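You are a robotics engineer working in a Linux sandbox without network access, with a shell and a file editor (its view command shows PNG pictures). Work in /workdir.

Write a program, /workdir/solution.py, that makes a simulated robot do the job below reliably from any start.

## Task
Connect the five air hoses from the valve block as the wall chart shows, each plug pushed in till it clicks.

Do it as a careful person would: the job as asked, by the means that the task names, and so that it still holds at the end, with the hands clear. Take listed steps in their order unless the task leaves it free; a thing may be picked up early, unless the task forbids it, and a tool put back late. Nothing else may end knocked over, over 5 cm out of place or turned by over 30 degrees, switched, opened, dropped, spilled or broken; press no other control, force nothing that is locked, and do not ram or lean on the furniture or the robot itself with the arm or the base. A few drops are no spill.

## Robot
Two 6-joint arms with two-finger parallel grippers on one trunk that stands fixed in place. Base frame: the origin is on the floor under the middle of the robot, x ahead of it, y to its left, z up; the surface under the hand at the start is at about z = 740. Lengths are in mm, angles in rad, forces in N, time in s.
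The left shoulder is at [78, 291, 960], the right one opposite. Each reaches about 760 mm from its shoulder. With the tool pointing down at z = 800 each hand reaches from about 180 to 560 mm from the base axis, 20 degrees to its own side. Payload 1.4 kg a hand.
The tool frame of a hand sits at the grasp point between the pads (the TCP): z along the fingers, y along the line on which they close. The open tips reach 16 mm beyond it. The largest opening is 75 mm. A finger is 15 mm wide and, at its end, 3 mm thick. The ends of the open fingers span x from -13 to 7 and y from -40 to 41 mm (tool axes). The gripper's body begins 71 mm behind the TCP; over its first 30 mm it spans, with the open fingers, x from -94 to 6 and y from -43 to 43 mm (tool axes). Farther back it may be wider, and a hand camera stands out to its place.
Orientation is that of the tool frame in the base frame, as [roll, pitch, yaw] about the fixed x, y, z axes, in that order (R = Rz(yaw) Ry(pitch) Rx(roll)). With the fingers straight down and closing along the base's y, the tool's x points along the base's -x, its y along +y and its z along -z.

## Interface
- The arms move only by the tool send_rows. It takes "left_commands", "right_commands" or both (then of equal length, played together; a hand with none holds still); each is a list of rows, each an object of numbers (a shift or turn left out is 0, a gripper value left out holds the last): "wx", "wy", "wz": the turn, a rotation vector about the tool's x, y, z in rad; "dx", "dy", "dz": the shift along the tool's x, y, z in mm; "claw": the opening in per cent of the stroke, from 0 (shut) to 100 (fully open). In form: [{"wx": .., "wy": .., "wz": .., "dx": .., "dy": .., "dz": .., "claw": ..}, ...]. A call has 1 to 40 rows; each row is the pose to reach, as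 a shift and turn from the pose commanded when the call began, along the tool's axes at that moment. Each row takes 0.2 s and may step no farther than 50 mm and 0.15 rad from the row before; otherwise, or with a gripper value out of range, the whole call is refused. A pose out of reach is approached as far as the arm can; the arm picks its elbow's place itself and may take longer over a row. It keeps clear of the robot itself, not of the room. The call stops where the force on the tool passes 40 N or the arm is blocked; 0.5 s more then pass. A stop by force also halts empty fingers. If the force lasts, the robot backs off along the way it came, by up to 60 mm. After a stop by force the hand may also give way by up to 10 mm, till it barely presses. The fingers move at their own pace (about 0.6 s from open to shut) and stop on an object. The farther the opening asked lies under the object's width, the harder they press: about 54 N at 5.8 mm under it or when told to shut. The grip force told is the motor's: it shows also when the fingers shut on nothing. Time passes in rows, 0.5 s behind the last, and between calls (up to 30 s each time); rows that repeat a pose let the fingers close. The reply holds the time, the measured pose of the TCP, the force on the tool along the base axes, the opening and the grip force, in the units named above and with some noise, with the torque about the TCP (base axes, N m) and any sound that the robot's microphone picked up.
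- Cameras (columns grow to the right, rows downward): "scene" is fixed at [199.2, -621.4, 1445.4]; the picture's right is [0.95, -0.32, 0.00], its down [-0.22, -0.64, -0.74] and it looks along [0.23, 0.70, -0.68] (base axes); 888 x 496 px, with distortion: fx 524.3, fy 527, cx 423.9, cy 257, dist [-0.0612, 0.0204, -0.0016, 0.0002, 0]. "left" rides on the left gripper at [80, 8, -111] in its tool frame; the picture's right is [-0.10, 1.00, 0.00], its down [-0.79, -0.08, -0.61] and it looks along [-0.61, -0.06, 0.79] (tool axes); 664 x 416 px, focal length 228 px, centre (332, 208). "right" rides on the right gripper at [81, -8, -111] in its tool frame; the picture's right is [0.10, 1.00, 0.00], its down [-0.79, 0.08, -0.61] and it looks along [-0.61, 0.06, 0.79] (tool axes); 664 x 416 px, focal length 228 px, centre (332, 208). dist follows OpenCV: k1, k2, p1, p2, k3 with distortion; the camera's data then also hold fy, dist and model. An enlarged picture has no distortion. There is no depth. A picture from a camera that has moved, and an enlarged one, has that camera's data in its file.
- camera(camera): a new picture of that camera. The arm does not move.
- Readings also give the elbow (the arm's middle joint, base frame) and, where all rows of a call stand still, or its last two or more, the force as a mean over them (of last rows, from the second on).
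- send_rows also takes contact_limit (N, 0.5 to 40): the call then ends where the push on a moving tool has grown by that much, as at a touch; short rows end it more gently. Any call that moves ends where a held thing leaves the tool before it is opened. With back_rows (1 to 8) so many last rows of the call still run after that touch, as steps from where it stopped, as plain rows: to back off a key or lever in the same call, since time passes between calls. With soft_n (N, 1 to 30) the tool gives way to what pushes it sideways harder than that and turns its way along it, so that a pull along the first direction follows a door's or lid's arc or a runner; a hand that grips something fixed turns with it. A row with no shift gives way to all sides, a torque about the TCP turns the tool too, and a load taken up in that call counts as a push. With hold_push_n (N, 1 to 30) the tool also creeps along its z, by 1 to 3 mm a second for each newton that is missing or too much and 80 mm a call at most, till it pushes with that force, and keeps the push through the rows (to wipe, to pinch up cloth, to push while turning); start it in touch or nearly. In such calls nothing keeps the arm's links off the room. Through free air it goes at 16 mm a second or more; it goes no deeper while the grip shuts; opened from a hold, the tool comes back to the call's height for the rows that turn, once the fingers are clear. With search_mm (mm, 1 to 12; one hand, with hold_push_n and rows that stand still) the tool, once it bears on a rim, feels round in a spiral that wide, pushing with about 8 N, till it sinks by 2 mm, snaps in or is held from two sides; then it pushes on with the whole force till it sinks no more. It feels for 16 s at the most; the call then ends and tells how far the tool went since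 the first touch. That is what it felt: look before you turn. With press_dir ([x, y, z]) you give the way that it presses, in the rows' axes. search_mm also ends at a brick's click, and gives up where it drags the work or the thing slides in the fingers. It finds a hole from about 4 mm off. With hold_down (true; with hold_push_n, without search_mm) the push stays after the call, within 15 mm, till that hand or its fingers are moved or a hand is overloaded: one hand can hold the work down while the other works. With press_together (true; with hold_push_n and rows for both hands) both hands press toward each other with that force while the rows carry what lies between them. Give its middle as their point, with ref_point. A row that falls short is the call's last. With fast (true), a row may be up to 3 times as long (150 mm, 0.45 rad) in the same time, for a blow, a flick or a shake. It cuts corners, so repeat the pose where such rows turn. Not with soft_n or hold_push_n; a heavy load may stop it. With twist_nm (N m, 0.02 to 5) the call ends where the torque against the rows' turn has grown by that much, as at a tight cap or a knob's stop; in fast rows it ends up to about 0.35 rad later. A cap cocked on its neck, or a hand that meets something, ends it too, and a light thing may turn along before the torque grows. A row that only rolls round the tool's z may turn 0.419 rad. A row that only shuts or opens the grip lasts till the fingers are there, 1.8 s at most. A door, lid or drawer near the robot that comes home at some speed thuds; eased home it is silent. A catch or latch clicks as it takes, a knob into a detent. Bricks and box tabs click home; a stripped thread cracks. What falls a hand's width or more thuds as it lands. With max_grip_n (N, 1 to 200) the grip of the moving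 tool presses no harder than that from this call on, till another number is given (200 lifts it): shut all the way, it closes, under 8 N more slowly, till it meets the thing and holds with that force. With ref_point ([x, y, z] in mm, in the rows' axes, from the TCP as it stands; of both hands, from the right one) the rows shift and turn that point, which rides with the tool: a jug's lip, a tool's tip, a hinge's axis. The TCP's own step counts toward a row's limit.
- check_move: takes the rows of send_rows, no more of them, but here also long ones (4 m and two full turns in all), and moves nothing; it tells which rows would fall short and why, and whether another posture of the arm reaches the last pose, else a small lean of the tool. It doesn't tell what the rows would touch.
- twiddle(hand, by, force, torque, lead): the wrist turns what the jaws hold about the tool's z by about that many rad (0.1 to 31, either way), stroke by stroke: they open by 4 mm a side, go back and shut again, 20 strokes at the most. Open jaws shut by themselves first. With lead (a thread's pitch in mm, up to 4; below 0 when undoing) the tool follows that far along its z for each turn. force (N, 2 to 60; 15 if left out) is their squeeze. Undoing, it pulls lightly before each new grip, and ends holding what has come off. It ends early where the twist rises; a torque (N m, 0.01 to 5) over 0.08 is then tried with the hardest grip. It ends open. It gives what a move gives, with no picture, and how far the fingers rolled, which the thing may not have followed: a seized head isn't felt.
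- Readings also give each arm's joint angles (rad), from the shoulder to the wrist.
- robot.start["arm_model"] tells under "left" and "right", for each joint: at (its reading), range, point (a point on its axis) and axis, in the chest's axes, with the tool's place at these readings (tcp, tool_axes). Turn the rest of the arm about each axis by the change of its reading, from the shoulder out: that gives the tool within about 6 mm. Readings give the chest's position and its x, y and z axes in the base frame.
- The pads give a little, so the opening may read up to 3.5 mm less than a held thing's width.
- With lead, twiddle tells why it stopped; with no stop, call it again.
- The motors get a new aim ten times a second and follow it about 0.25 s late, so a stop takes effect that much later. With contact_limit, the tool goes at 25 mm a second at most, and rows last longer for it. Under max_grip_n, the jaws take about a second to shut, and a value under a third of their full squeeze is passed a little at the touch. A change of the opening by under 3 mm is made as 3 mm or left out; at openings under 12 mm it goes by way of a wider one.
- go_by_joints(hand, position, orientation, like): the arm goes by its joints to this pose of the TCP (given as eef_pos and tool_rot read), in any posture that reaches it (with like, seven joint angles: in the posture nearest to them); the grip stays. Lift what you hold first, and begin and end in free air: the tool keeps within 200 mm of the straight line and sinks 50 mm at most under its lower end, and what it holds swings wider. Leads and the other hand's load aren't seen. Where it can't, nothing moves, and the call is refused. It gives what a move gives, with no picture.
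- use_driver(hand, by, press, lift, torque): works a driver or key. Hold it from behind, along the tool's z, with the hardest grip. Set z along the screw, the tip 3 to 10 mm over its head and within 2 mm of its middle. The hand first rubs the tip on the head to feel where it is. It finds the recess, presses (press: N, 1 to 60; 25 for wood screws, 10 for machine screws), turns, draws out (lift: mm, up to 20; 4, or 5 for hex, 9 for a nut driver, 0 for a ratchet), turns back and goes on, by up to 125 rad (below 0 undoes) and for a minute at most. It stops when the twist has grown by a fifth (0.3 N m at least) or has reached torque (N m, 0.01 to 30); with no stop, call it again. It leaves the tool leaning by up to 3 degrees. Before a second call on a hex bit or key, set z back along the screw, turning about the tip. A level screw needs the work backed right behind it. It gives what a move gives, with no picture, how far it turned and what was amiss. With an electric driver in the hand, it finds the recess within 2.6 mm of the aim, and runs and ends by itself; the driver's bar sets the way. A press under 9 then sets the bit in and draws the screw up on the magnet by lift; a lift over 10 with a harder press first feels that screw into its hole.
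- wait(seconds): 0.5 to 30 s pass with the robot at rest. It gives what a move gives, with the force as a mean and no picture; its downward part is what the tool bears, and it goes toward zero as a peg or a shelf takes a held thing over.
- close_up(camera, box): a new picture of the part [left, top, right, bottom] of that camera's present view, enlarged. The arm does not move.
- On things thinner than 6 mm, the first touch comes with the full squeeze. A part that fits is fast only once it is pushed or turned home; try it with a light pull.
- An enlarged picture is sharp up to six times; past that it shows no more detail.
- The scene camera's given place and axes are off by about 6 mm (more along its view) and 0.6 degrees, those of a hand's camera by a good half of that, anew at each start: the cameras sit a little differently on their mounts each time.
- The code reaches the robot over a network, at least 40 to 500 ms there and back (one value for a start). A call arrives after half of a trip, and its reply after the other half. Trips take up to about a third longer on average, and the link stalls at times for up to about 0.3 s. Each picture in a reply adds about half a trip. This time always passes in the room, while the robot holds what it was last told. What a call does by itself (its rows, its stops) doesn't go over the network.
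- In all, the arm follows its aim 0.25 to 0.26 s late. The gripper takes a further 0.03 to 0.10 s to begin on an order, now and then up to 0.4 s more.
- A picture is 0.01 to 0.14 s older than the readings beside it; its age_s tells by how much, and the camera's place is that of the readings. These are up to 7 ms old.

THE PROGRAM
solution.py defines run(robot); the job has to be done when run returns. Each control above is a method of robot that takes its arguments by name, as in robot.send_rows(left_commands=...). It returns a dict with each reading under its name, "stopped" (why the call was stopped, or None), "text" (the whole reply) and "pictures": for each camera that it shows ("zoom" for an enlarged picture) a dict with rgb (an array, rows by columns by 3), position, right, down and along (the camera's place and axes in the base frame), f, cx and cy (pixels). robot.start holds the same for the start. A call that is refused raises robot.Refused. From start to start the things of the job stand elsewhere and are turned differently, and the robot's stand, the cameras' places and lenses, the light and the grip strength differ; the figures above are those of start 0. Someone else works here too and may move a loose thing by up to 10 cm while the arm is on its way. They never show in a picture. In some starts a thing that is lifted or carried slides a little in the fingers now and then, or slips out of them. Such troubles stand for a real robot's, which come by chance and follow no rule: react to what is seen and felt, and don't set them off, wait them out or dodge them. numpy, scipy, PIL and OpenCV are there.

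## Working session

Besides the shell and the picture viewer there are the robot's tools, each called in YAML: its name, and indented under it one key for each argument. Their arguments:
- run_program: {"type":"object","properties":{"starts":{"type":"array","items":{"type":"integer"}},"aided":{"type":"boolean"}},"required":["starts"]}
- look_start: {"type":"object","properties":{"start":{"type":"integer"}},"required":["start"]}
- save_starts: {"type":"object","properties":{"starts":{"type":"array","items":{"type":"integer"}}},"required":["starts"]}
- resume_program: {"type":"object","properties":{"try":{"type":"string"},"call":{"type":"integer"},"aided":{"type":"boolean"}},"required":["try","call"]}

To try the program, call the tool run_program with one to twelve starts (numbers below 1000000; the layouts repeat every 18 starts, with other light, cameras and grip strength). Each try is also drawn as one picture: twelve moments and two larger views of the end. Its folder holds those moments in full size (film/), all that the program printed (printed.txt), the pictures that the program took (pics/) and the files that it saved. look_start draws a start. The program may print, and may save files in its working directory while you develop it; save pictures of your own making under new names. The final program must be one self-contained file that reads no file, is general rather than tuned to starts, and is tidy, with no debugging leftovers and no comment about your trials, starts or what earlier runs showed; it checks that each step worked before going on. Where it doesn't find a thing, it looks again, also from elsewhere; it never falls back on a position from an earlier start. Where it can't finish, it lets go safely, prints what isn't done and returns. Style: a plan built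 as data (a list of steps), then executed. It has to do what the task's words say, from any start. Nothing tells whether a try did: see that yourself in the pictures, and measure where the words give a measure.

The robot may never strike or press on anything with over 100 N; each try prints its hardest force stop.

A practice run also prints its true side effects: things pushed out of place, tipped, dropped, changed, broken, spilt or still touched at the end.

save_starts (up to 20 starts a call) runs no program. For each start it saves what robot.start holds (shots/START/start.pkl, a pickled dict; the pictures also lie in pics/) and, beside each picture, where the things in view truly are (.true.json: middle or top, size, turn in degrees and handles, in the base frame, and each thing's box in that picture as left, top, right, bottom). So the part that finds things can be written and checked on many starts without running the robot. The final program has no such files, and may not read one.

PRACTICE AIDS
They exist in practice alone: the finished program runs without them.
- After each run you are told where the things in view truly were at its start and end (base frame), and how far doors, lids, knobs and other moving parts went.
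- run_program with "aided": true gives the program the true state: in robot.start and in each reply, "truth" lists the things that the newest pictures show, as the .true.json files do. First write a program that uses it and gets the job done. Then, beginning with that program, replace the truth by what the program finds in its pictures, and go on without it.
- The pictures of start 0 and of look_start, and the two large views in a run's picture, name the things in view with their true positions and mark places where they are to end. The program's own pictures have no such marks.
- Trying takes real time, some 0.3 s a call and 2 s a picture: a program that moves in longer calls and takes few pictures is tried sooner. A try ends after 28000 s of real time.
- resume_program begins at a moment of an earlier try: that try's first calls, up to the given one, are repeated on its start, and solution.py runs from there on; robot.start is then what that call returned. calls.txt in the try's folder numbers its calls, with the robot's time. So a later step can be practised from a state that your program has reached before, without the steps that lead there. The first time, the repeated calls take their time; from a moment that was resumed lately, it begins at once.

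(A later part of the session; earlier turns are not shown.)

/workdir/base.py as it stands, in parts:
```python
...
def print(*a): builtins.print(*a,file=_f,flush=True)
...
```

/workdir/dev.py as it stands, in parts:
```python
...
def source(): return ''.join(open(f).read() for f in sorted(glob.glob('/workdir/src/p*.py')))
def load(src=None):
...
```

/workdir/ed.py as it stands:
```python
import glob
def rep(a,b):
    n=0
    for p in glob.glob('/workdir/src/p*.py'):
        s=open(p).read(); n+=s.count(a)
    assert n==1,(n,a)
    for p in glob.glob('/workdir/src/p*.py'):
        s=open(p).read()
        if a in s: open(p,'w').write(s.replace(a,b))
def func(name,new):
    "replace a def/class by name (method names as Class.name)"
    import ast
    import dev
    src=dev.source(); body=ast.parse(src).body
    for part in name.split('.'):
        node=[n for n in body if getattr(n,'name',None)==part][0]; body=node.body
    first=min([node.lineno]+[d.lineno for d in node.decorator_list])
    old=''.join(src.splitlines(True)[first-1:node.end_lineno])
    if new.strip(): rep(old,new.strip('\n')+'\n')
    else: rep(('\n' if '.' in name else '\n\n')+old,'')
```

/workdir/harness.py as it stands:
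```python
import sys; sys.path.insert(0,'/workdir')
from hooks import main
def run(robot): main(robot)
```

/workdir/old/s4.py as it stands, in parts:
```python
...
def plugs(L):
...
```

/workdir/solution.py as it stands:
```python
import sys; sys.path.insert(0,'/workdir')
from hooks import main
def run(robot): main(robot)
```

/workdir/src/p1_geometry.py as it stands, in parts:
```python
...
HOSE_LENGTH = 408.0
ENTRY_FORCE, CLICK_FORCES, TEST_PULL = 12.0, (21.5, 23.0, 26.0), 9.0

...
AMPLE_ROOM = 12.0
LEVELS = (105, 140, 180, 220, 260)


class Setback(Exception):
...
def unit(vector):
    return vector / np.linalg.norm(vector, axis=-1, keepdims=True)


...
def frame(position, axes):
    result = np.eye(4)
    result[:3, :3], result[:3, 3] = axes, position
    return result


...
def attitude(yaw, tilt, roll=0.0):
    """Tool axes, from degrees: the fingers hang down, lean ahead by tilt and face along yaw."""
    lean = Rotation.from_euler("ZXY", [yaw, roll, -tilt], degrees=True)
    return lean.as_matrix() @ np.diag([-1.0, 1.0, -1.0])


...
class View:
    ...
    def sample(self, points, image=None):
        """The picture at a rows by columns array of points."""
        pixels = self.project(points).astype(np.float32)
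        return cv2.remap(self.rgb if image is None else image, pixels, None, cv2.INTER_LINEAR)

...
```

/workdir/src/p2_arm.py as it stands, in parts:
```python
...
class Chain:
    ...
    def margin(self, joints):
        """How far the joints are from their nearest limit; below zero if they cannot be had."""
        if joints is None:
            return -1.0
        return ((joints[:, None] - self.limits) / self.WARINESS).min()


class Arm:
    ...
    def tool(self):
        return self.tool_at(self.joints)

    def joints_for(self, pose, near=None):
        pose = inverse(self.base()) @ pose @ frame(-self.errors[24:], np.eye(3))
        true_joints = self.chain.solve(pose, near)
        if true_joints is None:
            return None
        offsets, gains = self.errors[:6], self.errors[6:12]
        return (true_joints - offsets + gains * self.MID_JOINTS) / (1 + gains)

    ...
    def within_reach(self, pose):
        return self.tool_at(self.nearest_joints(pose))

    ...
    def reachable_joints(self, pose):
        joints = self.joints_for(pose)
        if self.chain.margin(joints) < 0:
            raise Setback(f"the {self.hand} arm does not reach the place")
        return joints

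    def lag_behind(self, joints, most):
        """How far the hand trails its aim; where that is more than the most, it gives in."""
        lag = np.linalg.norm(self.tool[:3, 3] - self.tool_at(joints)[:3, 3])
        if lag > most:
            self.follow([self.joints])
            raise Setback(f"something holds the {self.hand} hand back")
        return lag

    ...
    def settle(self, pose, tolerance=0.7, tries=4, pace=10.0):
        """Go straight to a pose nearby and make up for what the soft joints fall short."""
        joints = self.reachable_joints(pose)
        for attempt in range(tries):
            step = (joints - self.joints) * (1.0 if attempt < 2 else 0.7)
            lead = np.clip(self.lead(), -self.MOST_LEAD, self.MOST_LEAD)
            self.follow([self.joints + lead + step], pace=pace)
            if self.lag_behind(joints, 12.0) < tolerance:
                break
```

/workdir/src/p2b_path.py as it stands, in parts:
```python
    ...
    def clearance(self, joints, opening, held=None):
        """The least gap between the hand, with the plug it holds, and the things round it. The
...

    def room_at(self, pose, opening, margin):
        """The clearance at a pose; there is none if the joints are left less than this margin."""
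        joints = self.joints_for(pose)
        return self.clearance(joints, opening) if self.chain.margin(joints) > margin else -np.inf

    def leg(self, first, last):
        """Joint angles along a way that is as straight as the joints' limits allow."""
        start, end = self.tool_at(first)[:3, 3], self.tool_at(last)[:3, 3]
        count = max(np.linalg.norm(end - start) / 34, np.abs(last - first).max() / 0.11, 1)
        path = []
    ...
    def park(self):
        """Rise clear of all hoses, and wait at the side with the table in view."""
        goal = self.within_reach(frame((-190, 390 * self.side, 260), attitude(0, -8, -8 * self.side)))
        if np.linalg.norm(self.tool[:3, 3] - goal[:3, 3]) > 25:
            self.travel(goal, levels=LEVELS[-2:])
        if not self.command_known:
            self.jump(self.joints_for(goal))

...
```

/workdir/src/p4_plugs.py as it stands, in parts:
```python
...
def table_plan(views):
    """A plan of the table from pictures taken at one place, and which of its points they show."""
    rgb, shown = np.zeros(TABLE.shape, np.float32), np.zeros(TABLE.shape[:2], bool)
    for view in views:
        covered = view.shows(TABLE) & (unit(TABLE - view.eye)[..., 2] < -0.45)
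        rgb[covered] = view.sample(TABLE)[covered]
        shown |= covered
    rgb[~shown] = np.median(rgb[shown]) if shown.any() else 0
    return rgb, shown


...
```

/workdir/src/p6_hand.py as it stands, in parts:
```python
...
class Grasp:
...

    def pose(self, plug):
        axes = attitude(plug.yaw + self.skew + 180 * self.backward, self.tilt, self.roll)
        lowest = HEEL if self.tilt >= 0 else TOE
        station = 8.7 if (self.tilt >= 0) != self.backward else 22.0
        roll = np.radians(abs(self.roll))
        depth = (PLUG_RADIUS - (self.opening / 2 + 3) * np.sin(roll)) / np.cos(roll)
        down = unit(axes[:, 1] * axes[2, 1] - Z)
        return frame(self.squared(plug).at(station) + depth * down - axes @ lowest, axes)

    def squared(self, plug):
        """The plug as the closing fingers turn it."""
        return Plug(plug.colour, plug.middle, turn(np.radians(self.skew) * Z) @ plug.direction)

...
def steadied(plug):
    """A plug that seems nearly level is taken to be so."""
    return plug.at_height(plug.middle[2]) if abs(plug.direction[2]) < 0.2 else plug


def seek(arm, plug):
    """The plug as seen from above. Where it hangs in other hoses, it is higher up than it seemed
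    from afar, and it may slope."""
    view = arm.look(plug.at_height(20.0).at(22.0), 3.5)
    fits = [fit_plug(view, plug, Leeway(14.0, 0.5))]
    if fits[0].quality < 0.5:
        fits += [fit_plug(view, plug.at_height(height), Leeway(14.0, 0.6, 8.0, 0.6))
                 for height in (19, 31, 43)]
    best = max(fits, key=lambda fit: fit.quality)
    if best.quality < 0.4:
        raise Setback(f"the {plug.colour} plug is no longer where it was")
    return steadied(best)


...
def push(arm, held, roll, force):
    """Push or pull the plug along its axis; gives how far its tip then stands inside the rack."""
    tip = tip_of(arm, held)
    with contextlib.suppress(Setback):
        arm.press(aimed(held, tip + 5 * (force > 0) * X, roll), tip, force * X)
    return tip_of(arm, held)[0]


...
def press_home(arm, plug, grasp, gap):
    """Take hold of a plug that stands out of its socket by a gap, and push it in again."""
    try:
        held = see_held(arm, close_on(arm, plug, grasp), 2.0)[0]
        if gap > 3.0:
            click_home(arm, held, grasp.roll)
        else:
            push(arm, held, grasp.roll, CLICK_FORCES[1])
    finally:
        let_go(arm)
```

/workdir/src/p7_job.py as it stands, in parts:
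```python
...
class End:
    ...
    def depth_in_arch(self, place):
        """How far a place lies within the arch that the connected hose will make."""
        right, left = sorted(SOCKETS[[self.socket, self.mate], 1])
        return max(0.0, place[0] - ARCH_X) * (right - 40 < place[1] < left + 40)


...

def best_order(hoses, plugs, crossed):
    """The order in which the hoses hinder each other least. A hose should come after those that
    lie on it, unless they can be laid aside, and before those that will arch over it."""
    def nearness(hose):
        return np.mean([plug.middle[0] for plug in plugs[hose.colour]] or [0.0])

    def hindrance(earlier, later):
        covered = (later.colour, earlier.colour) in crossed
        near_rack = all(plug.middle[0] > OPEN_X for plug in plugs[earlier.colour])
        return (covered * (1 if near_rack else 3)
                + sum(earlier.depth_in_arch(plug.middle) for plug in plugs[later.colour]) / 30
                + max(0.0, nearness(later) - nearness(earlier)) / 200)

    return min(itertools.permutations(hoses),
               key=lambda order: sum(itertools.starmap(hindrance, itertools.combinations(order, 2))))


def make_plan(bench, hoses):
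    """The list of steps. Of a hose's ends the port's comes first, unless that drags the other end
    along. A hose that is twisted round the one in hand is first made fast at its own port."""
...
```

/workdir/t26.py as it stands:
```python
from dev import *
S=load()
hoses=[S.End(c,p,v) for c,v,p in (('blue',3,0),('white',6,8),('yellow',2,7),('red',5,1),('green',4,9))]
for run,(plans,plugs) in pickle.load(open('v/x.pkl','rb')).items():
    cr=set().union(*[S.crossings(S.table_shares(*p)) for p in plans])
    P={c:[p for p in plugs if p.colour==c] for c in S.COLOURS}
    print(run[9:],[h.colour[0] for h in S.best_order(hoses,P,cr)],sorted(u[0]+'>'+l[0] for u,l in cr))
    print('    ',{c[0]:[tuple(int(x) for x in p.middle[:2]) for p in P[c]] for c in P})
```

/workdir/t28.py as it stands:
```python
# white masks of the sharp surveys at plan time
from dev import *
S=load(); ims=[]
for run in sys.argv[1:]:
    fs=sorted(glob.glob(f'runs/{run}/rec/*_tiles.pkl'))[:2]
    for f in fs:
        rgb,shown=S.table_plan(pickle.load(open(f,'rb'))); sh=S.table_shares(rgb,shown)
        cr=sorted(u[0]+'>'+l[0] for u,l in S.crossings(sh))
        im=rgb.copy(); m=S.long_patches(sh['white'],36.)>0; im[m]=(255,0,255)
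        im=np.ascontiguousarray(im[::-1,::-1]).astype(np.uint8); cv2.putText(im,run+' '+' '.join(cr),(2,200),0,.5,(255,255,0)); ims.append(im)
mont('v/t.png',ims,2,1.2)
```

View /workdir/v/t.png

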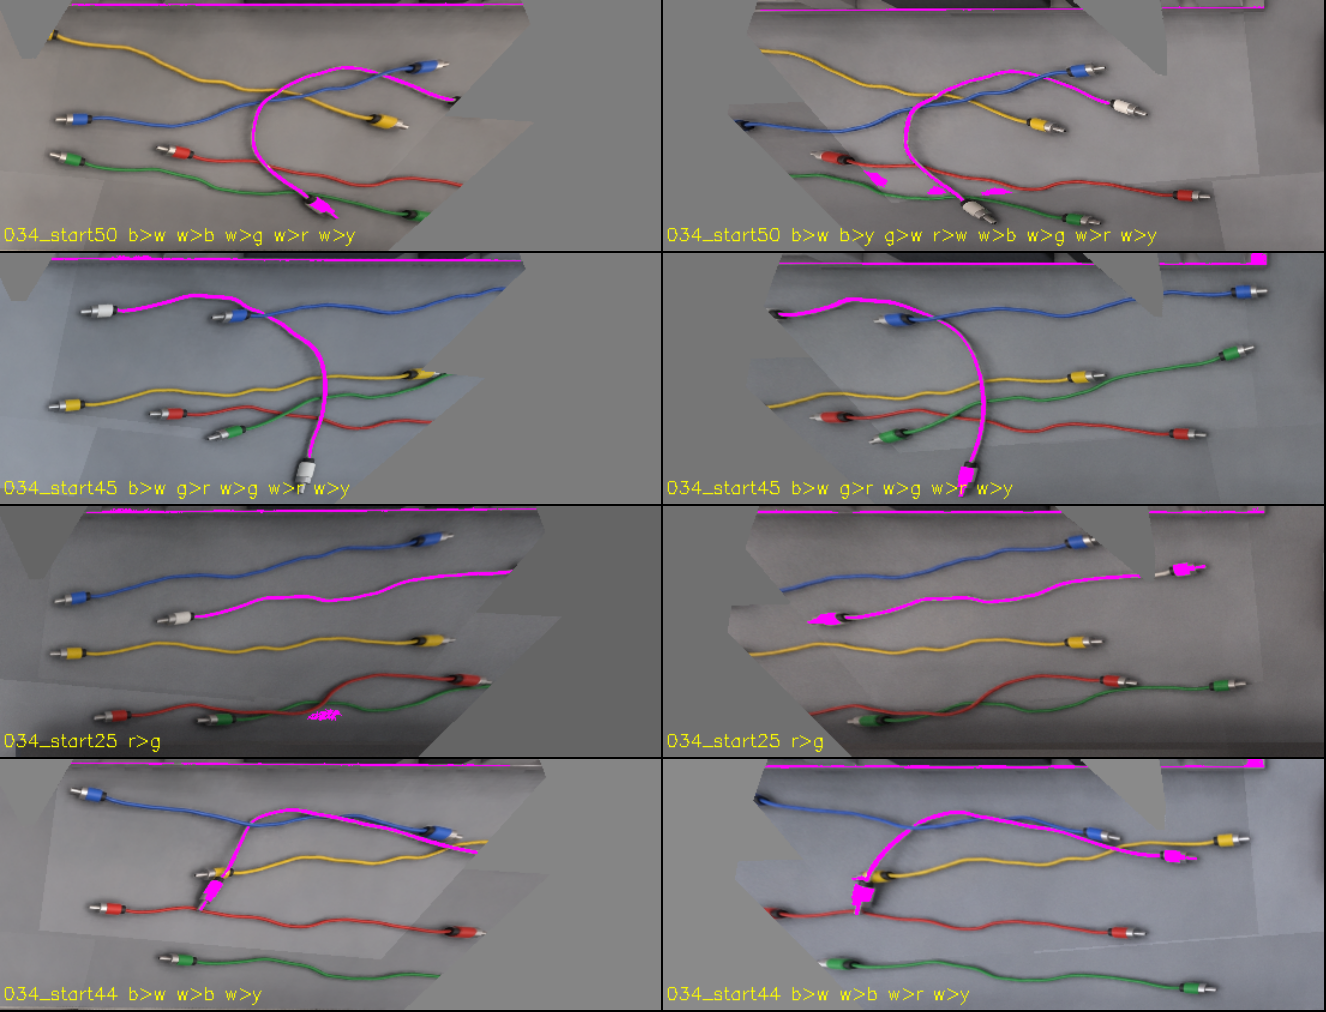

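```bash
cd /workdir && cat > e10.py <<'E'
from ed import *
rep('''        rgb[covered] = view.sample(TABLE)[covered]
        shown |= covered
''','''        part, both = view.sample(TABLE), covered & shown
        exposure = np.median((part[both] + 1) / (rgb[both] + 1)) if both.sum() > 100 else 1.0
        rgb[covered] = part[covered] / exposure
        shown |= covered
''')
func('Grasp.pose','''
    def pose(self, plug):
        slope = np.degrees(np.arcsin(plug.direction[2])) * (-1 if self.backward else 1)
        tilt = np.clip(self.tilt + 0.8 * slope, -30, 40)
        axes = attitude(plug.yaw + self.skew + 180 * self.backward, tilt, self.roll)
        lowest = HEEL if tilt >= 0 else TOE
        station = 8.7 if (tilt >= 0) != self.backward else 22.0
        roll = np.radians(abs(self.roll))
        depth = (PLUG_RADIUS - (self.opening / 2 + 3) * np.sin(roll)) / np.cos(roll)
        down = unit(axes[:, 1] * axes[2, 1] - Z)
        return frame(self.squared(plug).at(station) + depth * down - axes @ lowest, axes)
''')
rep('abs(plug.direction[2]) < 0.2 else','abs(plug.direction[2]) < 0.09 else')
rep('''        joints = self.reachable_joints(pose)
        for attempt in range(tries):
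''','''        joints = self.reachable_joints(pose)
        most_lag = 12.0 if pose[2, 3] < self.tool[2, 3] else 25.0
        for attempt in range(tries):
''')
rep('if self.lag_behind(joints, 12.0) < tolerance','if self.lag_behind(joints, most_lag) < tolerance')
func('Arm.room_at','''
    def room_at(self, pose, opening, margin):
        """The clearance at a pose; there is none if the joints are left less than this margin, or
        as far over as the other arm waits."""
        joints = self.joints_for(pose)
        if self.chain.margin(joints) <= margin or self.side * pose[1, 3] < 85 - PARKING[1]:
            return -np.inf
        return self.clearance(joints, opening)
''')
rep('''        goal = self.within_reach(frame((-190, 390 * self.side, 260), attitude(0, -8, -8 * self.side)))
''','''        place = PARKING * (1, self.side, 1)
        goal = self.within_reach(frame(place, attitude(0, -8, -8 * self.side)))
''')
rep('''LEVELS = (105, 140, 180, 220, 260)
''','''LEVELS = (105, 140, 180, 220, 260)
PARKING = np.array([-190.0, 390.0, 260.0])
''')
rep('ENTRY_FORCE, CLICK_FORCES, TEST_PULL = 12.0, (21.5, 23.0, 26.0), 9.0','ENTRY_FORCE, CLICK_FORCES, SEATING_FORCE, TEST_PULL = 12.0, (21.5, 23.0, 26.0), 17.0, 9.0')
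rep('push(arm, held, grasp.roll, CLICK_FORCES[1])','push(arm, held, grasp.roll, SEATING_FORCE)')
rep('''    best = max(fits, key=lambda fit: fit.quality)
''','''    best = max(fits, key=lambda fit: fit.quality + 0.05 * (fit is fits[0]))
''')
func('best_order','''
def best_order(hoses, plugs, crossed):
    """The order in which the hoses hinder each other least. A hose should come after those that
    lie on it, unless they can be laid aside, and before those that will arch over it."""
    def nearness(hose):
        return np.mean([plug.middle[0] for plug in plugs[hose.colour]] or [0.0])

    def hindrance(earlier, later):
        covered = (later.colour, earlier.colour) in crossed
        near_rack = all(plug.middle[0] > OPEN_X for plug in plugs[earlier.colour])
        return covered * (1 if near_rack else 3) + max(0, nearness(later) - nearness(earlier)) / 200

    def cost(order):
        depths = (max((earlier.depth_in_arch(plug.middle) for earlier in order[:index]), default=0)
                  for index, hose in enumerate(order) for plug in plugs[hose.colour])
        return sum(depths) / 30 + sum(hindrance(*pair) for pair in itertools.combinations(order, 2))

    return min(itertools.permutations(hoses), key=cost)
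''')
E
python t26.py | grep -v "^  " > /tmp/o1; python e10.py; python t26.py | grep -v "^  " > /tmp/o2; paste -d'\n' /tmp/o1 /tmp/o2 | tr -d "',"; python t28.py 034_start50 034_start25; grep -h -A14 RESEAT runs/034_start4[46]/log.txt | grep -E "GAP|RESEAT" | head; grep -h "GAP white" runs/034_start4[46]/log.txt
```

```text
12 [b r w y g] [r>w r>y]
12 [b r w y g] [r>w r>y]
13 [b w y r g] [r>g w>y]
13 [b w y r g] [r>g w>y]
15 [r b w y g] [b>r b>w]
15 [r b w y g] [b>r b>w]
19 [w y b r g] [w>b y>b]
19 [w y b r g] [w>b y>b]
21 [w b y r g] [b>g b>r b>w b>y]
21 [w b y r g] [b>g b>r b>w b>y]
22 [b w r y g] [b>r b>w r>y]
22 [b w r y g] [b>r b>w r>y]
27 [b w y g r] [b>w g>r w>g w>r w>y]
27 [b w y g r] [b>w g>r w>g w>r w>y]
28 [b w y r g] [w>b]
28 [b w y r g] [w>b]
32 [b w y r g] [b>w b>y w>b w>g w>r w>y]
32 [b w y r g] [b>w b>y w>b w>g w>r w>y]
8 [b w y r g] [b>w w>b w>y]
8 [b w y r g] [b>w w>b w>y]
[679 979] RESEAT white 8
[702 1086] RESEAT white 6
[722 1116] RESEAT white 8
[675 973] GAP white 6 -0.29
[679 979] GAP white 8 0.92
[692 999] GAP white 8 -0.47
[711 1030] GAP white 6 -0.12
[702 1086] GAP white 6 0.75
[718 1110] GAP white 6 0.39
[722 1116] GAP white 8 0.90
[738 1140] GAP white 8 -0.09
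[759 1175] GAP white 6 -0.16
```

View /workdir/v/t.png

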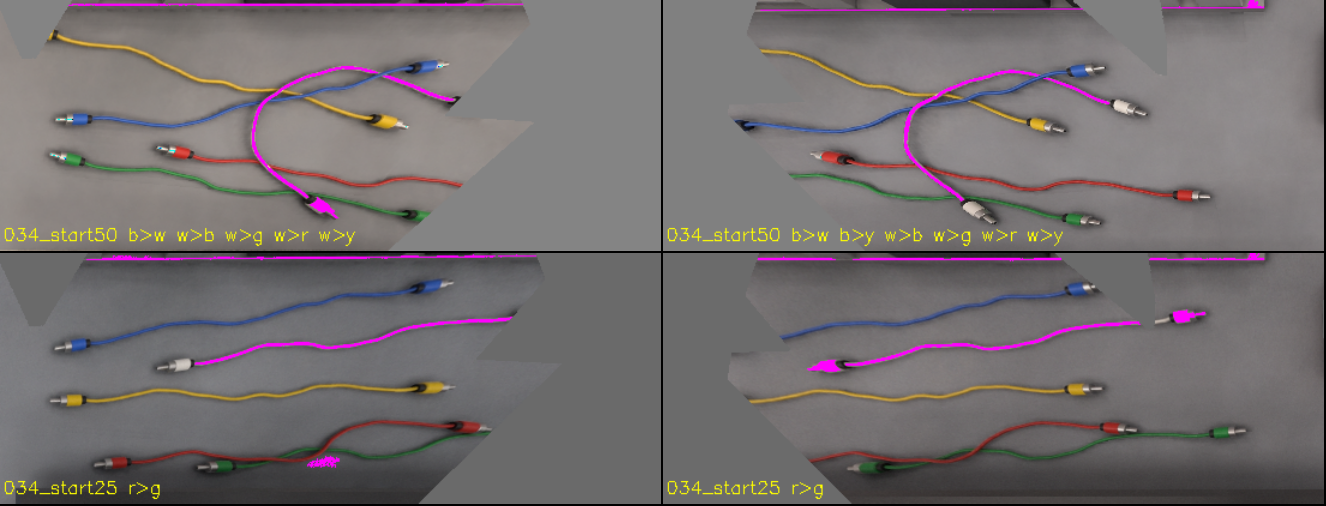

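```bash
cd /workdir && python - <<'E'
from ed import *
rep('rgb[covered] = part[covered] / exposure','rgb[covered] = np.minimum(part[covered] / exposure, 255)')
import dev; S=dev.load(); print([ (i+1,len(l)) for i,l in enumerate(dev.source().splitlines()) if len(l)>100])
E
cp -r src old/src_035; cp harness.py solution.py
```

```text
[(1844, 101)]
```

run_program:
  starts: [45,63,62,68,69,58,36,37,30,31,34,35]

```text
start 45: the program ran to its end; ended at 937 s after 705 calls; force stops 0; side effects: none; picture: runs/035_start45/film.png
truly, at the start (base frame, mm): yellow air hose middle [385.0, 190.0, 743.0]; yellow hose plug middle [362.0, 414.0, 747.0], turned -175.0 degrees; yellow hose plug middle [404.0, -35.0, 747.0], turned 5.0 degrees; blue air hose middle [495.0, -14.0, 743.0]; blue hose plug middle [474.0, 210.0, 747.0], turned 160.0 degrees; blue hose plug middle [511.0, -238.0, 747.0], turned 2.0 degrees; green air hose middle [385.0, -3.0, 744.0]; green hose plug middle [327.0, 214.0, 747.0], turned -169.0 degrees; green hose plug middle [436.0, -222.0, 747.0], turned 16.0 degrees; red air hose middle [346.0, 63.0, 743.0]; red hose plug middle [352.0, 287.0, 747.0], turned -179.0 degrees; red hose plug middle [332.0, -162.0, 747.0], turned -3.0 degrees; white air hose middle [441.0, 181.0, 746.0]; white hose plug middle [480.0, 374.0, 747.0], turned -177.0 degrees; white hose plug middle [275.0, 116.0, 747.0], turned -105.0 degrees
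truly, at the end (base frame, mm): yellow air hose middle [433.0, 65.0, 757.0]; yellow hose plug middle [535.0, 172.0, 782.0], turned 92.0 degrees; yellow hose plug middle [535.0, -50.0, 782.0], turned -90.0 degrees; blue air hose middle [491.0, 253.0, 760.0]; blue hose plug middle [535.0, 400.0, 782.0], turned -90.0 degrees; blue hose plug middle [535.0, 136.0, 782.0], turned 91.0 degrees; green air hose middle [451.0, -54.0, 758.0]; green hose plug middle [535.0, 100.0, 782.0], turned -88.0 degrees; green hose plug middle [536.0, -206.0, 782.0], turned -89.0 degrees; red air hose middle [432.0, 149.0, 762.0]; red hose plug middle [535.0, 270.0, 782.0], turned -90.0 degrees; red hose plug middle [535.0, 64.0, 782.0], turned -89.0 degrees; white air hose middle [441.0, -92.0, 772.0]; white hose plug middle [535.0, 28.0, 782.0], turned 90.0 degrees; white hose plug middle [535.0, -128.0, 782.0], turned 91.0 degrees; scrap tray middle [455.0, -400.0, 751.0], turned -90.0 degrees
All five hoses are connected as the chart shows.

start 63: the program ran to its end; ended at 1242 s after 909 calls; force stops 0; side effects: none; picture: runs/035_start63/film.png
truly, at the start (base frame, mm): yellow air hose middle [385.0, 190.0, 743.0]; yellow hose plug middle [362.0, 414.0, 747.0], turned -175.0 degrees; yellow hose plug middle [404.0, -35.0, 747.0], turned 5.0 degrees; blue air hose middle [495.0, -14.0, 743.0]; blue hose plug middle [474.0, 209.0, 747.0], turned 160.0 degrees; blue hose plug middle [511.0, -238.0, 747.0], turned 2.0 degrees; green air hose middle [385.0, -3.0, 744.0]; green hose plug middle [327.0, 214.0, 747.0], turned -169.0 degrees; green hose plug middle [436.0, -223.0, 747.0], turned 16.0 degrees; red air hose middle [346.0, 63.0, 743.0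]; red hose plug middle [352.0, 287.0, 747.0], turned -179.0 degrees; red hose plug middle [332.0, -162.0, 747.0], turned -3.0 degrees; white air hose middle [441.0, 180.0, 746.0]; white hose plug middle [481.0, 374.0, 747.0], turned -177.0 degrees; white hose plug middle [275.0, 116.0, 747.0], turned -105.0 degrees
truly, at the end (base frame, mm): yellow air hose middle [432.0, 66.0, 757.0]; yellow hose plug middle [535.0, 172.0, 782.0], turned 89.0 degrees; yellow hose plug middle [535.0, -50.0, 782.0], turned -90.0 degrees; blue air hose middle [480.0, 221.0, 771.0]; blue hose plug middle [535.0, 399.0, 782.0], turned -86.0 degrees; blue hose plug middle [535.0, 136.0, 782.0], turned 89.0 degrees; green air hose middle [448.0, -51.0, 763.0]; green hose plug middle [535.0, 100.0, 782.0], turned -91.0 degrees; green hose plug middle [535.0, -206.0, 782.0], turned 89.0 degrees; red air hose middle [426.0, 164.0, 761.0]; red hose plug middle [535.0, 270.0, 782.0], turned 152.0 degrees; red hose plug middle [535.0, 64.0, 782.0], turned 89.0 degrees; white air hose middle [479.0, -1.0, 769.0]; white hose plug middle [535.0, 28.0, 782.0], turned 90.0 degrees; white hose plug middle [535.0, -128.0, 781.0], turned -90.0 degrees; scrap tray middle [455.0, -400.0, 751.0], turned -90.0 degrees
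All five hoses are connected as the chart shows.

start 62: the program ran to its end; ended at 1084 s after 790 calls; force stops 0; side effects: none; picture: runs/035_start62/film.png
truly, at the start (base frame, mm): yellow air hose middle [434.0, -44.0, 743.0]; yellow hose plug middle [408.0, 180.0, 747.0], turned -175.0 degrees; yellow hose plug middle [454.0, -268.0, 747.0], turned 4.0 degrees; blue air hose middle [482.0, 115.0, 744.0]; blue hose plug middle [508.0, 338.0, 747.0], turned -11.0 degrees; blue hose plug middle [460.0, -106.0, 747.0], turned 168.0 degrees; green air hose middle [285.0, -1.0, 743.0]; green hose plug middle [300.0, 224.0, 747.0], turned 176.0 degrees; green hose plug middle [266.0, -226.0, 747.0], turned -4.0 degrees; red air hose middle [352.0, 88.0, 743.0]; red hose plug middle [363.0, 313.0, 747.0], turned 177.0 degrees; red hose plug middle [337.0, -137.0, 747.0], turned -3.0 degrees; white air hose middle [459.0, 14.0, 746.0]; white hose plug middle [380.0, 187.0, 750.0], turned 77.0 degrees; white hose plug middle [432.0, -202.0, 747.0], turned 171.0 degrees; copper nozzle middle [425.0, -640.0, 875.0], turned -90.0 degrees
truly, at the end (base frame, mm): yellow air hose middle [434.0, -9.0, 760.0]; yellow hose plug middle [535.0, 122.0, 782.0], turned 90.0 degrees; yellow hose plug middle [535.0, -100.0, 782.0], turned 125.0 degrees; blue air hose middle [443.0, 199.0, 763.0]; blue hose plug middle [535.0, 350.0, 782.0], turned -89.0 degrees; blue hose plug middle [535.0, 86.0, 782.0], turned -120.0 degrees; green air hose middle [445.0, -104.0, 771.0]; green hose plug middle [535.0, 50.0, 782.0], turned 91.0 degrees; green hose plug middle [535.0, -256.0, 782.0], turned 91.0 degrees; red air hose middle [425.0, 115.0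, 762.0]; red hose plug middle [535.0, 220.0, 782.0], turned 90.0 degrees; red hose plug middle [535.0, 14.0, 782.0], turned 88.0 degrees; white air hose middle [428.0, -72.0, 761.0]; white hose plug middle [535.0, -22.0, 782.0], turned -86.0 degrees; white hose plug middle [535.0, -178.0, 782.0], turned -90.0 degrees; scrap tray middle [455.0, -450.0, 751.0], turned -90.0 degrees
All five hoses are connected as the chart shows.

start 68: the program ran to its end; ended at 1022 s after 667 calls; force stops 0; side effects: none; picture: runs/035_start68/film.png
truly, at the start (base frame, mm): yellow air hose middle [408.0, 179.0, 743.0]; yellow hose plug middle [463.0, 397.0, 747.0], turned 166.0 degrees; yellow hose plug middle [348.0, -38.0, 747.0], turned -15.0 degrees; blue air hose middle [373.0, 133.0, 746.0]; blue hose plug middle [352.0, 355.0, 747.0], turned 1.0 degrees; blue hose plug middle [419.0, -88.0, 747.0], turned -173.0 degrees; green air hose middle [268.0, 140.0, 743.0]; green hose plug middle [304.0, 363.0, 747.0], turned 167.0 degrees; green hose plug middle [231.0, -82.0, 747.0], turned -10.0 degrees; red air hose middle [283.0, 6.0, 743.0]; red hose plug middle [312.0, 229.0, 747.0], turned 168.0 degrees; red hose plug middle [260.0, -218.0, 747.0], turned -5.0 degrees; white air hose middle [366.0, 41.0, 745.0]; white hose plug middle [242.0, 45.0, 747.0], turned -37.0 degrees; white hose plug middle [369.0, -141.0, 747.0], turned -19.0 degrees
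truly, at the end (base frame, mm): yellow air hose middle [394.0, 30.0, 763.0]; yellow hose plug middle [485.0, 122.0, 782.0], turned 90.0 degrees; yellow hose plug middle [485.0, -100.0, 782.0], turned 92.0 degrees; blue air hose middle [407.0, 183.0, 760.0]; blue hose plug middle [485.0, 350.0, 782.0], turned -89.0 degrees; blue hose plug middle [485.0, 86.0, 782.0], turned -89.0 degrees; green air hose middle [398.0, -102.0, 762.0]; green hose plug middle [485.0, 50.0, 782.0], turned 95.0 degrees; green hose plug middle [485.0, -256.0, 782.0], turned 96.0 degrees; red air hose middle [376.0, 115.0, 759.0]; red hose plug middle [485.0, 220.0, 782.0], turned -94.0 degrees; red hose plug middle [485.0, 14.0, 782.0], turned 87.0 degrees; white air hose middle [432.0, -32.0, 768.0]; white hose plug middle [485.0, -22.0, 782.0], turned 90.0 degrees; white hose plug middle [485.0, -178.0, 782.0], turned 89.0 degrees; scrap tray middle [405.0, -450.0, 751.0], turned -90.0 degrees
All five hoses are connected as the chart shows.

start 69: the program ran to its end; ended at 1014 s after 727 calls; force stops 0; side effects: none; picture: runs/035_start69/film.png
truly, at the start (base frame, mm): yellow air hose middle [392.0, -23.0, 743.0]; yellow hose plug middle [399.0, 202.0, 747.0], turned 178.0 degrees; yellow hose plug middle [379.0, -248.0, 747.0], turned -3.0 degrees; blue air hose middle [462.0, 106.0, 744.0]; blue hose plug middle [435.0, 330.0, 747.0], turned -176.0 degrees; blue hose plug middle [485.0, -118.0, 747.0], turned 13.0 degrees; green air hose middle [304.0, 142.0, 743.0]; green hose plug middle [330.0, 366.0, 747.0], turned 173.0 degrees; green hose plug middle [273.0, -82.0, 747.0], turned -7.0 degrees; red air hose middle [479.0, -91.0, 743.0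]; red hose plug middle [508.0, 132.0, 747.0], turned 172.0 degrees; red hose plug middle [445.0, -314.0, 747.0], turned -8.0 degrees; white air hose middle [460.0, 141.0, 743.0]; white hose plug middle [482.0, 365.0, 747.0], turned 175.0 degrees; white hose plug middle [436.0, -82.0, 747.0], turned -6.0 degrees
truly, at the end (base frame, mm): yellow air hose middle [428.0, 9.0, 760.0]; yellow hose plug middle [535.0, 122.0, 782.0], turned 91.0 degrees; yellow hose plug middle [535.0, -100.0, 782.0], turned -71.0 degrees; blue air hose middle [460.0, 189.0, 760.0]; blue hose plug middle [535.0, 350.0, 782.0], turned -90.0 degrees; blue hose plug middle [535.0, 85.0, 782.0], turned 92.0 degrees; green air hose middle [451.0, -93.0, 769.0]; green hose plug middle [535.0, 50.0, 782.0], turned 92.0 degrees; green hose plug middle [535.0, -256.0, 782.0], turned 90.0 degrees; red air hose middle [489.0, 77.0, 757.0]; red hose plug middle [535.0, 220.0, 782.0], turned -89.0 degrees; red hose plug middle [535.0, 14.0, 782.0], turned 87.0 degrees; white air hose middle [484.0, -40.0, 766.0]; white hose plug middle [535.0, -22.0, 782.0], turned 87.0 degrees; white hose plug middle [535.0, -178.0, 782.0], turned -90.0 degrees; scrap tray middle [455.0, -450.0, 751.0], turned -90.0 degrees
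All five hoses are connected as the chart shows.

start 58: the program ran to its end; ended at 1085 s after 647 calls; force stops 0; side effects: none; picture: runs/035_start58/film.png
truly, at the start (base frame, mm): yellow air hose middle [330.0, -21.0, 743.0]; yellow hose plug middle [300.0, 203.0, 747.0], turned -173.0 degrees; yellow hose plug middle [356.0, -245.0, 747.0], turned 7.0 degrees; blue air hose middle [404.0, -75.0, 745.0]; blue hose plug middle [343.0, 142.0, 747.0], turned -166.0 degrees; blue hose plug middle [458.0, -294.0, 747.0], turned 15.0 degrees; green air hose middle [243.0, -144.0, 743.0]; green hose plug middle [242.0, 82.0, 747.0], turned 180.0 degrees; green hose plug middle [240.0, -369.0, 747.0], turned 0.0 degrees; red air hose middle [348.0, -11.0, 744.0]; red hose plug middle [400.0, 208.0, 747.0], turned 169.0 degrees; red hose plug middle [294.0, -230.0, 747.0], turned -11.0 degrees; white air hose middle [437.0, -8.0, 743.0]; white hose plug middle [460.0, 216.0, 747.0], turned 173.0 degrees; white hose plug middle [404.0, -232.0, 747.0], turned -7.0 degrees; scrap tray middle [405.0, -600.0, 751.0], turned -90.0 degrees
truly, at the end (base frame, mm): yellow air hose middle [381.0, -124.0, 761.0]; yellow hose plug middle [485.0, -28.0, 782.0], turned -90.0 degrees; yellow hose plug middle [485.0, -250.0, 782.0], turned 90.0 degrees; blue air hose middle [424.0, 31.0, 766.0]; blue hose plug middle [485.0, 200.0, 782.0], turned -89.0 degrees; blue hose plug middle [485.0, -64.0, 782.0], turned 90.0 degrees; green air hose middle [397.0, -252.0, 764.0]; green hose plug middle [485.0, -100.0, 782.0], turned 94.0 degrees; green hose plug middle [486.0, -406.0, 782.0], turned 91.0 degrees; red air hose middle [375.0, -35.0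, 761.0]; red hose plug middle [485.0, 70.0, 782.0], turned 90.0 degrees; red hose plug middle [485.0, -136.0, 782.0], turned 89.0 degrees; white air hose middle [425.0, -191.0, 757.0]; white hose plug middle [485.0, -172.0, 782.0], turned 90.0 degrees; white hose plug middle [485.0, -328.0, 782.0], turned -89.0 degrees; scrap tray middle [405.0, -600.0, 751.0], turned -90.0 degrees
All five hoses are connected as the chart shows.

start 36: the program ran to its end; ended at 1045 s after 705 calls; force stops 0; side effects: none; picture: runs/035_start36/film.png
truly, at the start (base frame, mm): yellow air hose middle [296.0, 182.0, 743.0]; yellow hose plug middle [312.0, 407.0, 747.0], turned 175.0 degrees; yellow hose plug middle [276.0, -43.0, 747.0], turned -5.0 degrees; blue air hose middle [396.0, 11.0, 743.0]; blue hose plug middle [392.0, 236.0, 747.0], turned -179.0 degrees; blue hose plug middle [396.0, -215.0, 747.0], turned 0.0 degrees; green air hose middle [184.0, 46.0, 743.0]; green hose plug middle [179.0, 272.0, 747.0], turned -179.0 degrees; green hose plug middle [184.0, -179.0, 747.0], turned 1.0 degrees; red air hose middle [263.0, 63.0, 743.0]; red hose plug middle [270.0, 288.0, 747.0], turned 178.0 degrees; red hose plug middle [251.0, -162.0, 747.0], turned -3.0 degrees; white air hose middle [351.0, -45.0, 743.0]; white hose plug middle [358.0, 180.0, 747.0], turned 178.0 degrees; white hose plug middle [340.0, -271.0, 747.0], turned -2.0 degrees
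truly, at the end (base frame, mm): yellow air hose middle [336.0, 25.0, 758.0]; yellow hose plug middle [435.0, 122.0, 782.0], turned -86.0 degrees; yellow hose plug middle [435.0, -100.0, 782.0], turned -90.0 degrees; blue air hose middle [387.0, 195.0, 763.0]; blue hose plug middle [435.0, 350.0, 782.0], turned -89.0 degrees; blue hose plug middle [435.0, 86.0, 782.0], turned 85.0 degrees; green air hose middle [346.0, -97.0, 777.0]; green hose plug middle [435.0, 50.0, 782.0], turned 90.0 degrees; green hose plug middle [436.0, -256.0, 782.0], turned 90.0 degrees; red air hose middle [325.0, 114.0, 761.0]; red hose plug middle [435.0, 220.0, 782.0], turned 91.0 degrees; red hose plug middle [435.0, 14.0, 782.0], turned -84.0 degrees; white air hose middle [361.0, -119.0, 775.0]; white hose plug middle [435.0, -22.0, 782.0], turned 90.0 degrees; white hose plug middle [435.0, -178.0, 782.0], turned -87.0 degrees; scrap tray middle [355.0, -450.0, 751.0], turned -90.0 degrees
All five hoses are connected as the chart shows.

start 37: the program ran to its end; ended at 887 s after 628 calls; force stops 0; side effects: none; picture: runs/035_start37/film.png
truly, at the start (base frame, mm): yellow air hose middle [375.0, -149.0, 744.0]; yellow hose plug middle [331.0, 70.0, 747.0], turned 11.0 degrees; yellow hose plug middle [416.0, -370.0, 747.0], turned -172.0 degrees; blue air hose middle [383.0, -56.0, 743.0]; blue hose plug middle [421.0, 165.0, 747.0], turned 176.0 degrees; blue hose plug middle [338.0, -276.0, 747.0], turned -6.0 degrees; green air hose middle [264.0, 48.0, 743.0]; green hose plug middle [292.0, 272.0, 747.0], turned 172.0 degrees; green hose plug middle [231.0, -175.0, 747.0], turned -8.0 degrees; red air hose middle [299.0, -114.0, 743.0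]; red hose plug middle [291.0, 111.0, 747.0], turned -178.0 degrees; red hose plug middle [303.0, -340.0, 747.0], turned 1.0 degrees; white air hose middle [391.0, -6.0, 744.0]; white hose plug middle [369.0, 216.0, 747.0], turned 4.0 degrees; white hose plug middle [414.0, -227.0, 747.0], turned 179.0 degrees; scrap tray middle [405.0, -550.0, 751.0], turned -90.0 degrees
truly, at the end (base frame, mm): yellow air hose middle [388.0, -117.0, 761.0]; yellow hose plug middle [485.0, 22.0, 782.0], turned 90.0 degrees; yellow hose plug middle [485.0, -200.0, 782.0], turned -90.0 degrees; blue air hose middle [391.0, 104.0, 763.0]; blue hose plug middle [485.0, 250.0, 782.0], turned 87.0 degrees; blue hose plug middle [485.0, -14.0, 782.0], turned 89.0 degrees; green air hose middle [395.0, -201.0, 766.0]; green hose plug middle [485.0, -50.0, 782.0], turned 92.0 degrees; green hose plug middle [485.0, -356.0, 782.0], turned 88.0 degrees; red air hose middle [375.0, 15.0, 761.0]; red hose plug middle [485.0, 120.0, 782.0], turned 90.0 degrees; red hose plug middle [485.0, -86.0, 782.0], turned 88.0 degrees; white air hose middle [374.0, -176.0, 766.0]; white hose plug middle [485.0, -122.0, 782.0], turned -97.0 degrees; white hose plug middle [485.0, -278.0, 782.0], turned 90.0 degrees; scrap tray middle [405.0, -550.0, 751.0], turned -90.0 degrees
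All five hoses are connected as the chart shows.

start 30: the program ran to its end; ended at 766 s after 571 calls; force stops 0; side effects: none; picture: runs/035_start30/film.png
truly, at the start (base frame, mm): yellow air hose middle [299.0, 24.0, 743.0]; yellow hose plug middle [271.0, 248.0, 747.0], turned -171.0 degrees; yellow hose plug middle [345.0, -196.0, 747.0], turned 17.0 degrees; blue air hose middle [457.0, -36.0, 743.0]; blue hose plug middle [463.0, 189.0, 747.0], turned 178.0 degrees; blue hose plug middle [446.0, -262.0, 747.0], turned -2.0 degrees; green air hose middle [229.0, -138.0, 743.0]; green hose plug middle [235.0, 87.0, 747.0], turned 178.0 degrees; green hose plug middle [218.0, -364.0, 747.0], turned -2.0 degrees; red air hose middle [359.0, 35.0, 745.0]; red hose plug middle [417.0, 252.0, 747.0], turned -14.0 degrees; red hose plug middle [303.0, -183.0, 747.0], turned 159.0 degrees; white air hose middle [364.0, -85.0, 743.0]; white hose plug middle [366.0, 140.0, 747.0], turned 177.0 degrees; white hose plug middle [357.0, -310.0, 747.0], turned -1.0 degrees
truly, at the end (base frame, mm): yellow air hose middle [380.0, -95.0, 759.0]; yellow hose plug middle [485.0, 22.0, 782.0], turned 81.0 degrees; yellow hose plug middle [485.0, -200.0, 782.0], turned -87.0 degrees; blue air hose middle [397.0, 98.0, 763.0]; blue hose plug middle [485.0, 250.0, 782.0], turned -87.0 degrees; blue hose plug middle [485.0, -14.0, 782.0], turned 90.0 degrees; green air hose middle [397.0, -201.0, 763.0]; green hose plug middle [485.0, -50.0, 782.0], turned 91.0 degrees; green hose plug middle [486.0, -356.0, 782.0], turned 89.0 degrees; red air hose middle [378.0, 15.0, 756.0]; red hose plug middle [485.0, 120.0, 782.0], turned -92.0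 degrees; red hose plug middle [485.0, -86.0, 782.0], turned -88.0 degrees; white air hose middle [381.0, -171.0, 768.0]; white hose plug middle [485.0, -122.0, 782.0], turned 83.0 degrees; white hose plug middle [485.0, -278.0, 782.0], turned -88.0 degrees; scrap tray middle [405.0, -550.0, 751.0], turned -90.0 degrees
All five hoses are connected as the chart shows.

start 31: the program ran to its end; ended at 871 s after 611 calls; force stops 0; side effects: none; picture: runs/035_start31/film.png
truly, at the start (base frame, mm): yellow air hose middle [358.0, 20.0, 743.0]; yellow hose plug middle [376.0, 241.0, 747.0], turned -176.0 degrees; yellow hose plug middle [336.0, -203.0, 747.0], turned -5.0 degrees; blue air hose middle [438.0, -134.0, 743.0]; blue hose plug middle [461.0, 90.0, 747.0], turned 174.0 degrees; blue hose plug middle [411.0, -358.0, 747.0], turned -7.0 degrees; green air hose middle [279.0, -138.0, 743.0]; green hose plug middle [227.0, 81.0, 747.0], turned -168.0 degrees; green hose plug middle [321.0, -360.0, 747.0], turned 8.0 degrees; red air hose middle [297.0, -47.0, 744.0]; red hose plug middle [313.0, 176.0, 747.0], turned 179.0 degrees; red hose plug middle [220.0, -252.0, 747.0], turned -35.0 degrees; white air hose middle [367.0, 24.0, 744.0]; white hose plug middle [332.0, 247.0, 747.0], turned -177.0 degrees; white hose plug middle [404.0, -199.0, 747.0], turned 9.0 degrees
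truly, at the end (base frame, mm): yellow air hose middle [377.0, -83.0, 764.0]; yellow hose plug middle [485.0, 22.0, 782.0], turned 90.0 degrees; yellow hose plug middle [486.0, -200.0, 782.0], turned 90.0 degrees; blue air hose middle [433.0, 95.0, 762.0]; blue hose plug middle [485.0, 250.0, 782.0], turned -90.0 degrees; blue hose plug middle [485.0, -14.0, 782.0], turned 89.0 degrees; green air hose middle [394.0, -202.0, 772.0]; green hose plug middle [485.0, -50.0, 782.0], turned 94.0 degrees; green hose plug middle [486.0, -356.0, 782.0], turned 90.0 degrees; red air hose middle [375.0, 16.0, 762.0]; red hose plug middle [485.0, 120.0, 782.0], turned 79.0 degrees; red hose plug middle [485.0, -86.0, 782.0], turned 90.0 degrees; white air hose middle [393.0, -167.0, 756.0]; white hose plug middle [485.0, -122.0, 782.0], turned 88.0 degrees; white hose plug middle [486.0, -278.0, 782.0], turned -90.0 degrees; scrap tray middle [405.0, -550.0, 751.0], turned -90.0 degrees
All five hoses are connected as the chart shows.

start 34: the program ran to its end; ended at 1542 s after 820 calls; force stops 0; side effects: none; picture: runs/035_start34/film.png
truly, at the start (base frame, mm): yellow air hose middle [353.0, 22.0, 743.0]; yellow hose plug middle [346.0, 248.0, 747.0], turned -179.0 degrees; yellow hose plug middle [355.0, -203.0, 747.0], turned 1.0 degrees; blue air hose middle [393.0, -1.0, 743.0]; blue hose plug middle [389.0, 224.0, 747.0], turned -180.0 degrees; blue hose plug middle [392.0, -227.0, 747.0], turned 0.0 degrees; green air hose middle [204.0, -59.0, 743.0]; green hose plug middle [192.0, 167.0, 747.0], turned -177.0 degrees; green hose plug middle [212.0, -284.0, 747.0], turned 2.0 degrees; red air hose middle [235.0, -183.0, 743.0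]; red hose plug middle [189.0, 38.0, 747.0], turned -178.0 degrees; red hose plug middle [278.0, -404.0, 747.0], turned 12.0 degrees; white air hose middle [331.0, -115.0, 743.0]; white hose plug middle [337.0, 105.0, 747.0], turned -9.0 degrees; white hose plug middle [416.0, -309.0, 747.0], turned -133.0 degrees; scrap tray middle [355.0, -600.0, 751.0], turned -90.0 degrees
truly, at the end (base frame, mm): yellow air hose middle [335.0, -123.0, 765.0]; yellow hose plug middle [435.0, -28.0, 782.0], turned 91.0 degrees; yellow hose plug middle [435.0, -250.0, 782.0], turned 93.0 degrees; blue air hose middle [336.0, 64.0, 762.0]; blue hose plug middle [435.0, 200.0, 782.0], turned 91.0 degrees; blue hose plug middle [435.0, -64.0, 782.0], turned 88.0 degrees; green air hose middle [388.0, -275.0, 783.0]; green hose plug middle [435.0, -100.0, 782.0], turned 92.0 degrees; green hose plug middle [435.0, -406.0, 782.0], turned -91.0 degrees; red air hose middle [329.0, -40.0, 765.0]; red hose plug middle [435.0, 70.0, 782.0], turned -90.0 degrees; red hose plug middle [435.0, -136.0, 782.0], turned -93.0 degrees; white air hose middle [320.0, -248.0, 762.0]; white hose plug middle [435.0, -172.0, 782.0], turned -92.0 degrees; white hose plug middle [435.0, -328.0, 782.0], turned 90.0 degrees; scrap tray middle [355.0, -600.0, 751.0], turned -90.0 degrees
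truly, parts that move: brown mailer right inner wall turns from 90 (shut) to 0 (open) degrees: 0 at the start, 0 to 0 on the way, 0 at the end
All five hoses are connected as the chart shows.

start 35: the program ran to its end; ended at 940 s after 669 calls; force stops 0; side effects: none; picture: runs/035_start35/film.png
truly, at the start (base frame, mm): yellow air hose middle [299.0, -93.0, 743.0]; yellow hose plug middle [315.0, 132.0, 747.0], turned 176.0 degrees; yellow hose plug middle [279.0, -318.0, 747.0], turned -5.0 degrees; blue air hose middle [383.0, -9.0, 743.0]; blue hose plug middle [375.0, 216.0, 747.0], turned -178.0 degrees; blue hose plug middle [387.0, -235.0, 747.0], turned 1.0 degrees; green air hose middle [275.0, 116.0, 743.0]; green hose plug middle [314.0, 338.0, 747.0], turned 169.0 degrees; green hose plug middle [230.0, -105.0, 747.0], turned -11.0 degrees; red air hose middle [219.0, 4.0, 743.0]; red hose plug middle [250.0, 228.0, 747.0], turned 172.0 degrees; red hose plug middle [184.0, -218.0, 747.0], turned -9.0 degrees; white air hose middle [332.0, -26.0, 743.0]; white hose plug middle [338.0, 199.0, 747.0], turned 178.0 degrees; white hose plug middle [320.0, -252.0, 747.0], turned -2.0 degrees; scrap tray middle [355.0, -500.0, 751.0], turned -90.0 degrees
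truly, at the end (base frame, mm): yellow air hose middle [331.0, -50.0, 760.0]; yellow hose plug middle [435.0, 72.0, 782.0], turned 94.0 degrees; yellow hose plug middle [435.0, -150.0, 782.0], turned 85.0 degrees; blue air hose middle [383.0, 144.0, 762.0]; blue hose plug middle [435.0, 300.0, 782.0], turned -90.0 degrees; blue hose plug middle [435.0, 36.0, 782.0], turned 91.0 degrees; green air hose middle [344.0, -149.0, 775.0]; green hose plug middle [435.0, 0.0, 782.0], turned 90.0 degrees; green hose plug middle [436.0, -306.0, 782.0], turned -90.0 degrees; red air hose middle [330.0, 66.0, 767.0]; red hose plug middle [435.0, 170.0, 782.0], turned 91.0 degrees; red hose plug middle [435.0, -36.0, 782.0], turned 90.0 degrees; white air hose middle [328.0, -140.0, 770.0]; white hose plug middle [435.0, -72.0, 782.0], turned 90.0 degrees; white hose plug middle [435.0, -228.0, 782.0], turned 90.0 degrees; scrap tray middle [355.0, -500.0, 751.0], turned -90.0 degrees
All five hoses are connected as the chart shows.
```

```bash
cd /workdir && for d in runs/035_start*; do echo "== $d"; grep -E "PLAN|! (connect|make_room|check|put_down|park)|RESEAT|TUG|STOPPED|thud|out of reach" $d/log.txt | sed -E 's/  */ /g; s/Setback //; s/^\[([0-9]+) [0-9]+\]/\1/' | cut -c1-130; done
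```

```text
== runs/035_start30
104 PLAN r1 r5 b3 b0 y2 y7 w6 w8 g4 g9 r>w r>y y>w
== runs/035_start31
107 PLAN b3 b0 w6 w8 y2 y7 r5 r1 g4 g9 r>g w>y
== runs/035_start34
92 PLAN b3 b0 y2 y7 w6 w8 r5 r1 g4 g9 r>g
783 RESEAT green 9
== runs/035_start35
92 PLAN b3 b0 w6 w8 y7 y2 g4 g9 r5 r1
== runs/035_start36
92 PLAN b3 b0 w8 w6 y2 y7 r5 r1 g4 g9
671 RESEAT green 4
== runs/035_start37
110 PLAN w6 w8 y7 y2 b3 b0 r5 r1 g4 g9 w>b y>b
== runs/035_start45
100 PLAN b3 b0 g9 w6 w8 y2 y7 g4 r5 r1 b>w g>r g>w w>g w>r w>y
337 ! connect something holds the right hand back 
== runs/035_start58
105 PLAN b3 b0 w6 w8 r1 r5 y2 y7 g4 g9 b>r b>w r>y
371 ! connect something holds the right hand back 
393 ! connect something holds the right hand back 
== runs/035_start62
105 PLAN w8 b3 b0 w6 y7 y2 r5 r1 g4 g9 b>w w>b w>r w>y
284 ! connect the white plug cannot be pushed as it lies in the fingers 
316 ! connect something holds the right hand back 
369 ! connect something holds the right hand back 
385 ! connect something holds the left hand back 
400 ! connect something holds the left hand back 
638 reply send_rows ['heard: snap', 'stopped in row 10 (left hand): the arm was blocked; the commanded pose is now the measured on
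727 RESEAT blue 0
754 RESEAT white 6
== runs/035_start63
99 PLAN b3 b0 w6 w8 y2 y7 g4 g9 r5 r1 b>w g>r w>g w>r w>y
215 ! connect the left arm does not reach the place 
359 ! connect the left arm does not reach the place 
389 reply send_rows ['heard: thud'] 
401 TUG left white [-69. 113. 7.] yaw 155 (30, 0, 0, True) [-220. 20.38 6.65]
418 ! connect no loose white plug is in sight and reach 
479 ! connect the fingers do not hold the white plug, or not alone 
805 RESEAT white 8
851 RESEAT white 6
872 RESEAT white 8
== runs/035_start68
102 PLAN w8 b3 b0 w6 y2 y7 r5 r1 g4 g9 b>w b>y w>b w>g w>r w>y
143 ! connect the white plug lies askew in the fingers 
== runs/035_start69
108 PLAN r5 r1 b3 b0 w6 w8 y7 y2 g4 g9 b>r b>w
244 reply send_rows ['stopped in row 10 (left hand): the arm was blocked; the commanded pose is now the measured one'] STOPPED
245 reply send_rows ['heard: snap', 'stopped in row 9 (left hand): the arm was blocked; the commanded pose is now the measured one
```

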